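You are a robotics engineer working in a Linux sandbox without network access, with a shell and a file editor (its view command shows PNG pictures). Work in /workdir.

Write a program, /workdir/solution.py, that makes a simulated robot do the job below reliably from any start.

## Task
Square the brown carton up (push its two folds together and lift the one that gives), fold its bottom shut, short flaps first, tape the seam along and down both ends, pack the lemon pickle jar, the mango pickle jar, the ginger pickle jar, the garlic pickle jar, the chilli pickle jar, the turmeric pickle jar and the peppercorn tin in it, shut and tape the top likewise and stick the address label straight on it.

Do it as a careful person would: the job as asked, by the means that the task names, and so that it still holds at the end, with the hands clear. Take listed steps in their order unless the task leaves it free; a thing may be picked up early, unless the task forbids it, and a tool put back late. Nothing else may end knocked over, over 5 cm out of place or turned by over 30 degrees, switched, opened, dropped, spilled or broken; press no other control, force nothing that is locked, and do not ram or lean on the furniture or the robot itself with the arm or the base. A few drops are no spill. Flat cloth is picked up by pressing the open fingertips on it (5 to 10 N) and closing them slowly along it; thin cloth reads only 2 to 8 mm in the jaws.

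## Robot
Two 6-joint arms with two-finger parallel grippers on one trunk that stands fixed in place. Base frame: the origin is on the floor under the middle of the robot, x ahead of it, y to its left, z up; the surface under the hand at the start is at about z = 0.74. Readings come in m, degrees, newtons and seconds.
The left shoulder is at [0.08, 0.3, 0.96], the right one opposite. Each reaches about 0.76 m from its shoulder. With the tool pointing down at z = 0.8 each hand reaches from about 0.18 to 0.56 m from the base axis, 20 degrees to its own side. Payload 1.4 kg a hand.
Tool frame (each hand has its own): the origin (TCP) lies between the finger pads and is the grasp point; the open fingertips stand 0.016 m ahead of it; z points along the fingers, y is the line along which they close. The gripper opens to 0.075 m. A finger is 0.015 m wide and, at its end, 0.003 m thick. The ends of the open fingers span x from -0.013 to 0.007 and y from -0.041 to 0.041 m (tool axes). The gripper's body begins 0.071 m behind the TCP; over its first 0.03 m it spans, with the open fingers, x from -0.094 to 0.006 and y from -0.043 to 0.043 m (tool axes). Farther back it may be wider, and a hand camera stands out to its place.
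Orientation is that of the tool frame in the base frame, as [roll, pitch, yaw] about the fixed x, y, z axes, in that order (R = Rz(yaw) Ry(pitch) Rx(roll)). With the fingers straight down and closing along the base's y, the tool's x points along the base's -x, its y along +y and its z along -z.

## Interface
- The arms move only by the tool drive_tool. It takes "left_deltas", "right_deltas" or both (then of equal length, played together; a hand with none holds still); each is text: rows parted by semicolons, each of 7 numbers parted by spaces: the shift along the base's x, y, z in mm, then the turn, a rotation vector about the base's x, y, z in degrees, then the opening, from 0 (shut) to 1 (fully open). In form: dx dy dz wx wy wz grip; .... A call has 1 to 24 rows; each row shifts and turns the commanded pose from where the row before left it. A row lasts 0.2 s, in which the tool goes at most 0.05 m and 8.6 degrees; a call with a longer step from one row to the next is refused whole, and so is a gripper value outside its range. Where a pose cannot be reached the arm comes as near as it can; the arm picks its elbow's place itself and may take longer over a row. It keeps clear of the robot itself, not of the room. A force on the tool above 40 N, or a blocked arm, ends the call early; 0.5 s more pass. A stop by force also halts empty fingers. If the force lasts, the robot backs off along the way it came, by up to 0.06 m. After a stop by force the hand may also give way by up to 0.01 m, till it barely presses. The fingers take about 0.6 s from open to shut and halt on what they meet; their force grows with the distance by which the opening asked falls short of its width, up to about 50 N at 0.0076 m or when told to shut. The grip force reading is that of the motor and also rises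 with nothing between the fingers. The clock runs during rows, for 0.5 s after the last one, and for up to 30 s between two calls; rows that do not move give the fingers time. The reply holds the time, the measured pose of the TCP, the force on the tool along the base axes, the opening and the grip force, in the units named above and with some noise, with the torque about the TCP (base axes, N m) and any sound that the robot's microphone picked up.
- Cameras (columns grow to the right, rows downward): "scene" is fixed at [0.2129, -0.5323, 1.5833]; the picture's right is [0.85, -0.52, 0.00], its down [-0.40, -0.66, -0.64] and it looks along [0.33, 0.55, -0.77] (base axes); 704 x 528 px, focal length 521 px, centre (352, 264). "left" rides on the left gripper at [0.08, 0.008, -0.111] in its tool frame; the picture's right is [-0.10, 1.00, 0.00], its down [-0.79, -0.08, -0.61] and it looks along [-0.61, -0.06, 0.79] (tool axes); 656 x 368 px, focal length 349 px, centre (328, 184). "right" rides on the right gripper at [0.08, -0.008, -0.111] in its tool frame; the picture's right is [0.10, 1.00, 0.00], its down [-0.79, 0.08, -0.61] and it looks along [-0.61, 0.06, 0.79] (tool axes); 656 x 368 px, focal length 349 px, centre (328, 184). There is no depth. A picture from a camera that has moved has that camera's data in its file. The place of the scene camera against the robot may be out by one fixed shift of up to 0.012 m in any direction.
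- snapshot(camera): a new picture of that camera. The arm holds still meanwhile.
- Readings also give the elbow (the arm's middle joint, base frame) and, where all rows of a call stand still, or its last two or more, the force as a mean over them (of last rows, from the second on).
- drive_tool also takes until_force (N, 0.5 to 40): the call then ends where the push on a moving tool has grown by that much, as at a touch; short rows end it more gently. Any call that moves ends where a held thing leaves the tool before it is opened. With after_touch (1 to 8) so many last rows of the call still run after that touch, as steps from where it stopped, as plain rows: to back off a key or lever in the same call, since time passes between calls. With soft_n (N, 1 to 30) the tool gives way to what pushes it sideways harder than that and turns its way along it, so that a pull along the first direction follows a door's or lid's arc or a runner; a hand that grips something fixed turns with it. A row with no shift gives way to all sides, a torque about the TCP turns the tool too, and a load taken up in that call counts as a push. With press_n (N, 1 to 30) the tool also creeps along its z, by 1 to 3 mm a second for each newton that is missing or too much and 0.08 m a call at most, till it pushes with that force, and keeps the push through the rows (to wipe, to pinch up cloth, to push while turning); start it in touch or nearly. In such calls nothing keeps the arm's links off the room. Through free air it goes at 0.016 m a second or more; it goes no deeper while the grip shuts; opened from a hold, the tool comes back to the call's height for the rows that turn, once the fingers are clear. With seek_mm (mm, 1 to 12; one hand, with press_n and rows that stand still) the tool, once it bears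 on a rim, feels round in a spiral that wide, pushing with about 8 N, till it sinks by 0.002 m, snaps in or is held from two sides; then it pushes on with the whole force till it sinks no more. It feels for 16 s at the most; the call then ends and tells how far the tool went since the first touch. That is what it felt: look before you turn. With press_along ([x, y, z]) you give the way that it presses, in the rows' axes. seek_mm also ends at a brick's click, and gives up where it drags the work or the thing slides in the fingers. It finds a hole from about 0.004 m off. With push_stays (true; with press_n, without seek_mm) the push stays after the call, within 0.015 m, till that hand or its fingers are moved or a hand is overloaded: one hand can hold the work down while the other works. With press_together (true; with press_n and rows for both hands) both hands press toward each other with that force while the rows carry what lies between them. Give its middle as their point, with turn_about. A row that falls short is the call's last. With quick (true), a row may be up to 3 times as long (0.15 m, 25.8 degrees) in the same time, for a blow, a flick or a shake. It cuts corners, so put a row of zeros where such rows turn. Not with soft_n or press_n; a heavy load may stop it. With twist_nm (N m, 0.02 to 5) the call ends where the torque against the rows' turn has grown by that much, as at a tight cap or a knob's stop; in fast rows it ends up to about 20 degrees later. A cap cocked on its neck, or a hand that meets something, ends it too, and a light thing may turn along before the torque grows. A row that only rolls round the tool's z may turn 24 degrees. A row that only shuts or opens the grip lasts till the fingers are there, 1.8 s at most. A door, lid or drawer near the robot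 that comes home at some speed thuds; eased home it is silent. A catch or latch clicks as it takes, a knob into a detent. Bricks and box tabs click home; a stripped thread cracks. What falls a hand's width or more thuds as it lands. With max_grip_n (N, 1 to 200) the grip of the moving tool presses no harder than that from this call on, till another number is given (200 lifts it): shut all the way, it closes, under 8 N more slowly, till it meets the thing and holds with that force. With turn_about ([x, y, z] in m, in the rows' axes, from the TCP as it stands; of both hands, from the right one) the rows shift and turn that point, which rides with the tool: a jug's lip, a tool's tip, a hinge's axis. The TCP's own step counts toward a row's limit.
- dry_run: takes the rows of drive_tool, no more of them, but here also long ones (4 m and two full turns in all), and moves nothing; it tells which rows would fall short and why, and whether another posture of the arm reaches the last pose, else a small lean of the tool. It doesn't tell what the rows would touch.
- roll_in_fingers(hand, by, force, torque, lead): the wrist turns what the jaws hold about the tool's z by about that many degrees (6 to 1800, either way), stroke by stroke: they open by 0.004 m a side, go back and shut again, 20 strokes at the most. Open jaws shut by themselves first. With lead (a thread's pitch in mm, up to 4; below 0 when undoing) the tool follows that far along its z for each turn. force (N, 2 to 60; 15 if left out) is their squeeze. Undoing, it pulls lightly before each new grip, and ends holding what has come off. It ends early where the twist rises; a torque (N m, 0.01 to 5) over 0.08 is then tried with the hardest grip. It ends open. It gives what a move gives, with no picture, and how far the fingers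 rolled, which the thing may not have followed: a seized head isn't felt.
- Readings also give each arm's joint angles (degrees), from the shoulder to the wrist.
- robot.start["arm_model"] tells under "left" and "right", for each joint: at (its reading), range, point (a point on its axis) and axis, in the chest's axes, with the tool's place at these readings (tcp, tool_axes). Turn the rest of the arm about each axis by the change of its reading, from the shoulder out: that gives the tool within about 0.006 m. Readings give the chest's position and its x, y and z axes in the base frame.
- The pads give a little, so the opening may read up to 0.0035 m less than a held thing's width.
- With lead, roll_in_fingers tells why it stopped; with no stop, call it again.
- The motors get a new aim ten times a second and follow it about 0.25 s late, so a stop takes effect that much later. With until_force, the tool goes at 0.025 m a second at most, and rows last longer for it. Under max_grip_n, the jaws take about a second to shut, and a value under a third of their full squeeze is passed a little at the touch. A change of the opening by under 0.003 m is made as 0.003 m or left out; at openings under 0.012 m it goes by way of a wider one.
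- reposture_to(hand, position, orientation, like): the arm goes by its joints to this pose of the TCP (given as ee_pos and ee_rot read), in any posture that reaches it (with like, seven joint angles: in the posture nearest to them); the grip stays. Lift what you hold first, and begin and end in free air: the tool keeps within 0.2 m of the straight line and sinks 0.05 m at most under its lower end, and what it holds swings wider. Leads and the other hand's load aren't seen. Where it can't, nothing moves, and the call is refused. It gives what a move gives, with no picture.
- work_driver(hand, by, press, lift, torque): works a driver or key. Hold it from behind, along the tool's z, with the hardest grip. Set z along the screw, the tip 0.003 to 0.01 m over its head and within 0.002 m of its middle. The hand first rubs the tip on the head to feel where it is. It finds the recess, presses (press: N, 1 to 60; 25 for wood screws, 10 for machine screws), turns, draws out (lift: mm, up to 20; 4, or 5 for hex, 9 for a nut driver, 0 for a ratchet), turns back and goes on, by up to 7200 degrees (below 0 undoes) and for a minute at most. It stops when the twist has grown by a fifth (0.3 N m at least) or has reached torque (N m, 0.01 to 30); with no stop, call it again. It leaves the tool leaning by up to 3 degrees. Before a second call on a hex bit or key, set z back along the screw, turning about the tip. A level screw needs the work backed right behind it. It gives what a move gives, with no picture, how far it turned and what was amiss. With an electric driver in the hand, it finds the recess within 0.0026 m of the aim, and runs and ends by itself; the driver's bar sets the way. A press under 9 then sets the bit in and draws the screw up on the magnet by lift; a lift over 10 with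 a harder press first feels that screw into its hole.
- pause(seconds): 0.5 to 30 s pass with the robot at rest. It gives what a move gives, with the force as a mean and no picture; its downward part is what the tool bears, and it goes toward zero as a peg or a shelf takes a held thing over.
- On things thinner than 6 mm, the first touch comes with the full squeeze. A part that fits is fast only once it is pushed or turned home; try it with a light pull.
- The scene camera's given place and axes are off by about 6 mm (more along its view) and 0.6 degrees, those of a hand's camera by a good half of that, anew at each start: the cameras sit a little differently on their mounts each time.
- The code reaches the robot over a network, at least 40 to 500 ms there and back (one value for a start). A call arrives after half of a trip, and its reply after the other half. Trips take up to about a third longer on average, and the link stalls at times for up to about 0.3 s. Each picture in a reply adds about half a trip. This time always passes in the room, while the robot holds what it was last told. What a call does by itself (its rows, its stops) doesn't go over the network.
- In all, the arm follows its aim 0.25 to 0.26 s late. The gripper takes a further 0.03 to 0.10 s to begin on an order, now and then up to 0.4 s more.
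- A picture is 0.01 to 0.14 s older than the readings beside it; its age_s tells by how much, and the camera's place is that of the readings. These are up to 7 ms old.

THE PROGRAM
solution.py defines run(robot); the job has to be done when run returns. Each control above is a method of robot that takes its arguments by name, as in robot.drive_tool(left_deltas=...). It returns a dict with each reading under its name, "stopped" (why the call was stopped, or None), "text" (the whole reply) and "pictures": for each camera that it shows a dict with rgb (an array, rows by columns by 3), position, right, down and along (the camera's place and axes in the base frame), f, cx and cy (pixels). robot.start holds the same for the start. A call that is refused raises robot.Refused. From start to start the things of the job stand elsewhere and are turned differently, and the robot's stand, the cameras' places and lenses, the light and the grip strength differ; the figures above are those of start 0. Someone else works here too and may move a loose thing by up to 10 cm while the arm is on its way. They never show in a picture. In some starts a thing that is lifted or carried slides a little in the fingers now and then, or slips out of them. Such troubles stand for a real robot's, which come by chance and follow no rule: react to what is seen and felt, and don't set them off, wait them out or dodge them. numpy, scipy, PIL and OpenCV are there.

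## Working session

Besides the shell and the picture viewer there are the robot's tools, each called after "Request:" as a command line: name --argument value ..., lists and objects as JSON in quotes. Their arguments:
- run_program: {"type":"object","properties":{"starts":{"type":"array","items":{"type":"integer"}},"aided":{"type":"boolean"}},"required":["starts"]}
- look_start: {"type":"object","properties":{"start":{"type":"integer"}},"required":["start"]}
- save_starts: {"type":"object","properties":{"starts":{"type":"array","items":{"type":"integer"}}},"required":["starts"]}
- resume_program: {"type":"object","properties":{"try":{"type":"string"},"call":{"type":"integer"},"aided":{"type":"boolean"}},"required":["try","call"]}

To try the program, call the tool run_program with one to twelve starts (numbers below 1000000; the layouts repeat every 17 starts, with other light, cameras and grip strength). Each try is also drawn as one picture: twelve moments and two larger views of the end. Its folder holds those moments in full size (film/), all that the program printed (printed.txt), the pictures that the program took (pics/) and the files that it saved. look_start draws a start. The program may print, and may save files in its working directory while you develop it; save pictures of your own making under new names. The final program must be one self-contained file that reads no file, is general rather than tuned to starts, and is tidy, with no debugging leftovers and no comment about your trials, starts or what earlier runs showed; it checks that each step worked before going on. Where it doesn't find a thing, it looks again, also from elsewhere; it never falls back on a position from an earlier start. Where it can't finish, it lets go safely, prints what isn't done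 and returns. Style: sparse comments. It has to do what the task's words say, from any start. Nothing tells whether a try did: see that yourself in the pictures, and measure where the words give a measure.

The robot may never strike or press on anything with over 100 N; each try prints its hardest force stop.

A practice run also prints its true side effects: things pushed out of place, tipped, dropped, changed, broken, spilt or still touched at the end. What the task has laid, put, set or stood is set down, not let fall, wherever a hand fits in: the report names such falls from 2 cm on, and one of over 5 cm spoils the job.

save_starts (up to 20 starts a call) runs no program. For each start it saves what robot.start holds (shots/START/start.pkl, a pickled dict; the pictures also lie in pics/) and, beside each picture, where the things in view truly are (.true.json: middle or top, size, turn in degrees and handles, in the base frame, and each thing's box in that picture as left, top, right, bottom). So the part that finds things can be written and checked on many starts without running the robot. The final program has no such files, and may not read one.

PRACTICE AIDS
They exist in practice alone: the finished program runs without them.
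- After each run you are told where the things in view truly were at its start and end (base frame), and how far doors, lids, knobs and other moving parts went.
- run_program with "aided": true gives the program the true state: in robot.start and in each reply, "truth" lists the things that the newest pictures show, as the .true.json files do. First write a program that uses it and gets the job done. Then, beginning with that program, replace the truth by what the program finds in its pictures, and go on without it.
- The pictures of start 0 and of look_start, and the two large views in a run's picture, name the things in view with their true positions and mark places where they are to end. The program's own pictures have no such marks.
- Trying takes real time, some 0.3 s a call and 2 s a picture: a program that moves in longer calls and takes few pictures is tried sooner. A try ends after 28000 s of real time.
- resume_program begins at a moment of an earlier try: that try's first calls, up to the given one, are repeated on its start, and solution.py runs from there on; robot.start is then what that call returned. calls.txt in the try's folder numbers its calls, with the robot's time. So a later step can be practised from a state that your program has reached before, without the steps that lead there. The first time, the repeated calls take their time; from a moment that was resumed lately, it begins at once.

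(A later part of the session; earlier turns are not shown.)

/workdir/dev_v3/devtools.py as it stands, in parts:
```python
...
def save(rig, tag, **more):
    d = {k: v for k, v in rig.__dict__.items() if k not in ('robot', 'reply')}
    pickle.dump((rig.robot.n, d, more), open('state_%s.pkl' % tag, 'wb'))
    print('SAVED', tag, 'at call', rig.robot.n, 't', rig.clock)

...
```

View /workdir/tmp/ends116.png

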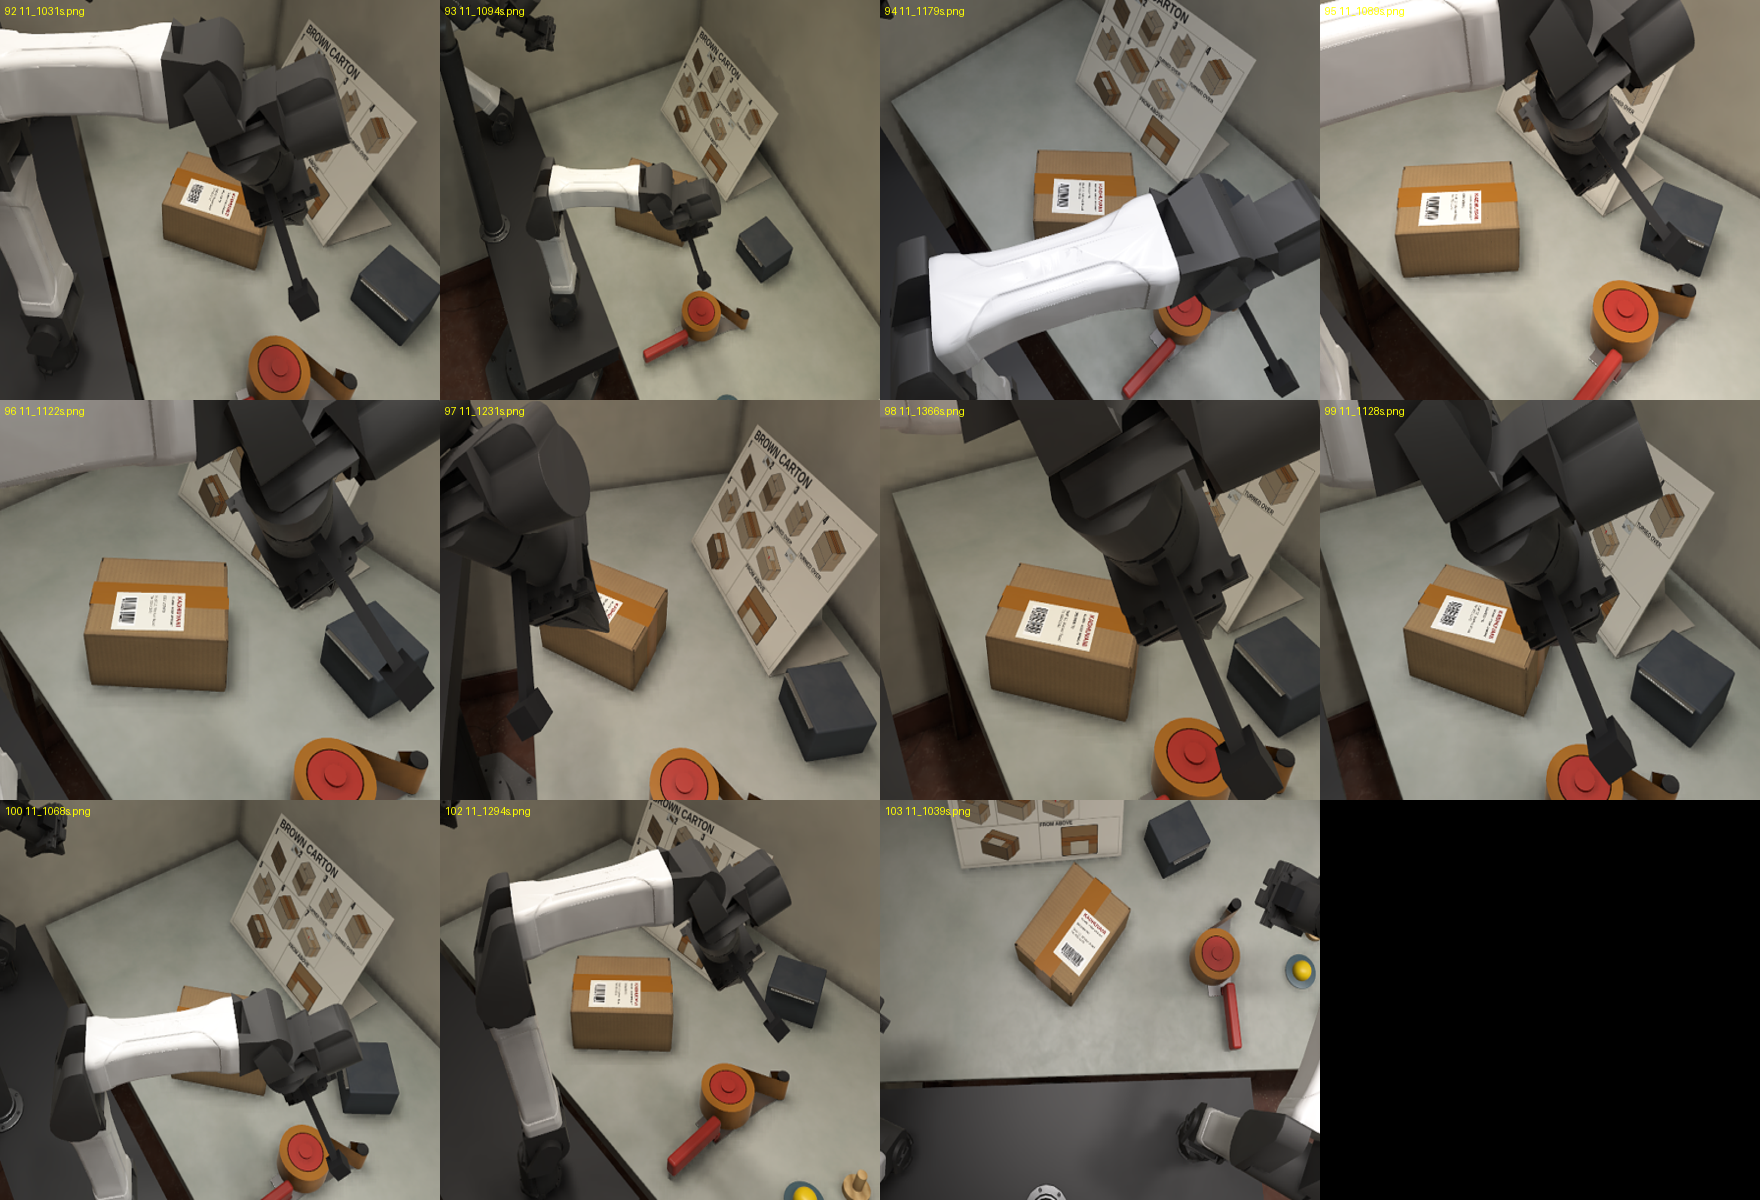

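```bash
cd /workdir/tmp; head -30 fake.py; OMP_NUM_THREADS=1 timeout 200 python fake.py 0 2>&1 | tail -8
```

```text
import sys,pickle,time,traceback; sys.path.insert(0,'/workdir/dev')
from job import *
from layouts import layout
np.set_printoptions(precision=3,suppress=True,linewidth=170)
GUN={0:(.34,-.387),1:(.29,-.437),2:(.34,-.487),5:(.34,-.387),6:(.34,-.387),11:(.34,-.437),13:(.39,-.337),14:(.34,-.387),16:(.39,-.387),4:(.39,-.437),7:(.29,-.437),12:(.39,-.437),10:(.39,-.437),15:(.39,-.337),3:(.34,-.337)}
EDGE={11:0.482}
class Fake:
    class Refused(Exception): pass
    def __init__(s,start):
        st=pickle.load(open('/workdir/shots/%d/start.pkl'%start,'rb')); s.clock=0; s.low=99
        s.p={h:Pose(st[h+'_ee_pos'],Rotation.from_euler('xyz',st[h+'_ee_rot'],degrees=True).as_matrix()) for h in (L,R)}; s.w={L:.075,R:.075}; s.obj={L:0,R:0}; s.start=s.reply()
    def reply(s):
        d={'clock':s.clock,'stopped':None,'text':''}
        for h in (L,R):
            d[h+'_ee_pos']=s.p[h].p; d[h+'_ee_rot']=Rotation.from_matrix(s.p[h].r).as_euler('xyz',degrees=True); d[h+'_joint angles']=reading_from_joints(h,ik(h,s.p[h])[0]); d[h+'_width']=max(s.w[h],s.obj[h])
        return d
    def drive_tool(s,**a):
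        rows={h:[np.array(r.split(),float) for r in a[h+'_deltas'].split(';')] for h in (L,R) if h+'_deltas' in a}
        for i in range(len(next(iter(rows.values())))):
            for h in rows:
                r=rows[h][i]; s.p[h]=Pose(s.p[h].p+r[:3]/1000,rexp(np.radians(r[3:6]))@s.p[h].r); s.w[h]=r[6]*.075; s.low=min(s.low,ik(h,s.p[h])[1])
            s.clock+=.2
        s.clock+=.8
        return s.reply()
    def reposture_to(s,**a): return s.reply()
import job; job.lid_near=lambda v,n,t:t; _loaded=job.loaded
class Sim(Job):
    def __init__(s,start):
        super().__init__(Fake(start)); s.T=layout(start); s.n=start; s.moves=[]
    def survey(s):
0 cpu 12 robot 943 ch36 le0 [gun 72] [gun 72] <3:58> <7:45> le35 ma46 ma0 gi46 gi0 ga0 ch0 tu0 pe0 [gun 97] <5:37> <2:43> | 
```

```bash
cd /workdir; python - <<'E'
from PIL import Image, ImageDraw
import glob
m=Image.new('RGB',(1312,368*3))
for k,s in enumerate((93,97,100)):
    for j,h in enumerate(('left','right')):
        f=sorted(glob.glob(f'/workdir/runs/116_start{s}/pics/*_{h}.png'),key=lambda f:int(f.split('/')[-1].split('_')[0]))[-1]
        im=Image.open(f).convert('RGB'); ImageDraw.Draw(im).text((5,5),f'{s} {f.split("/")[-1]}',fill='yellow'); m.paste(im,(656*j,368*k))
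m.save('tmp/ends116b.png')
E
cmp solution.py tmp/solution_final.py && echo final in place
```

```text
final in place
```

View /workdir/tmp/ends116b.png

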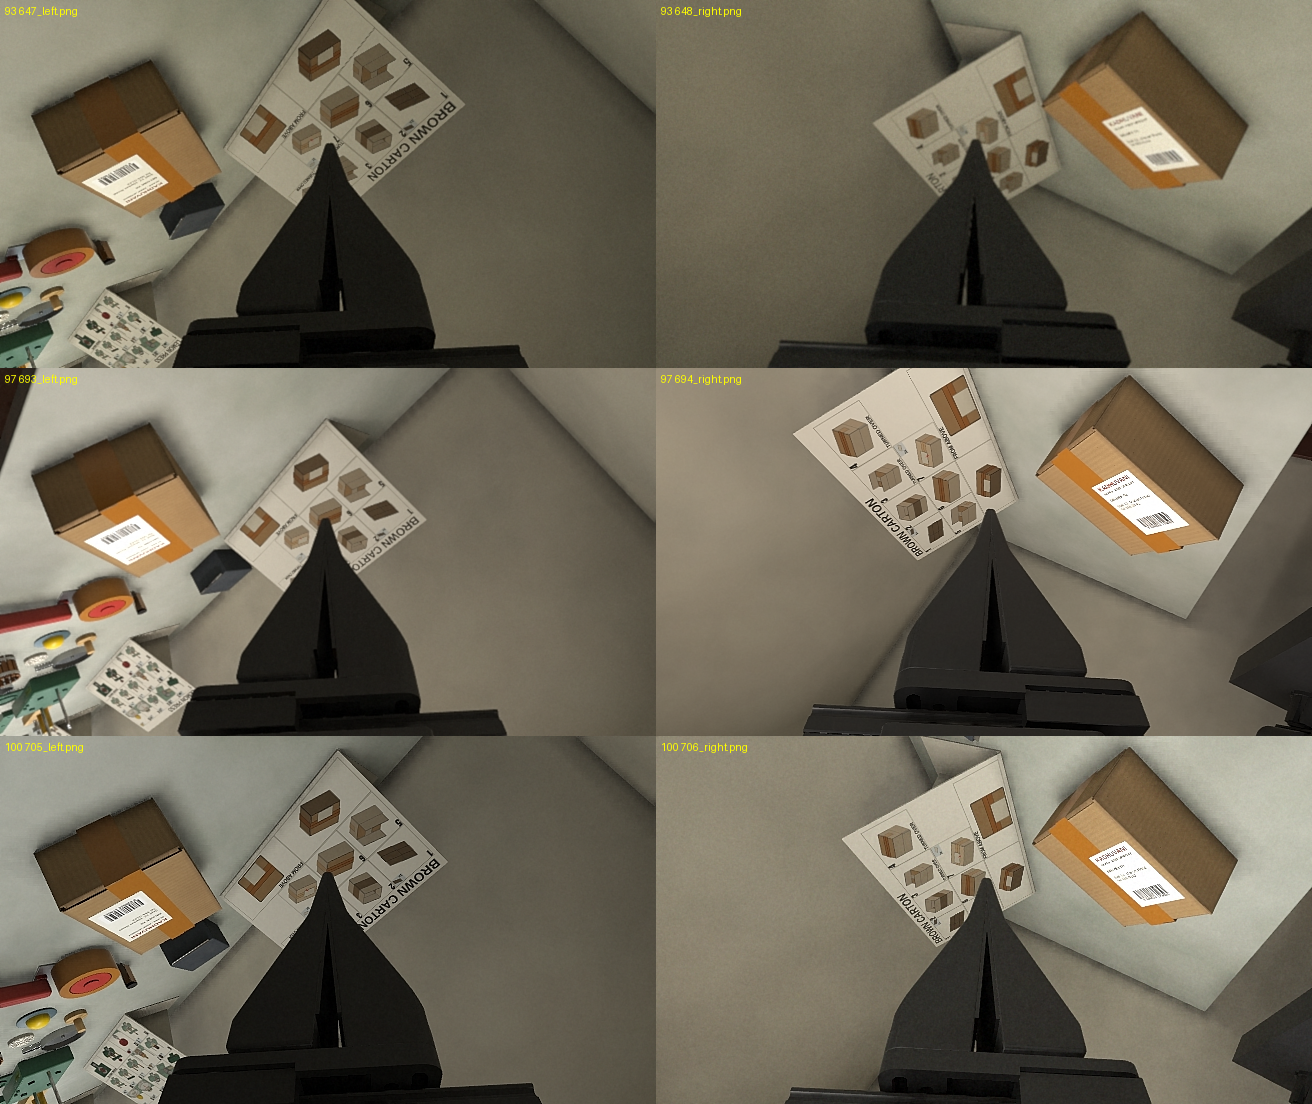

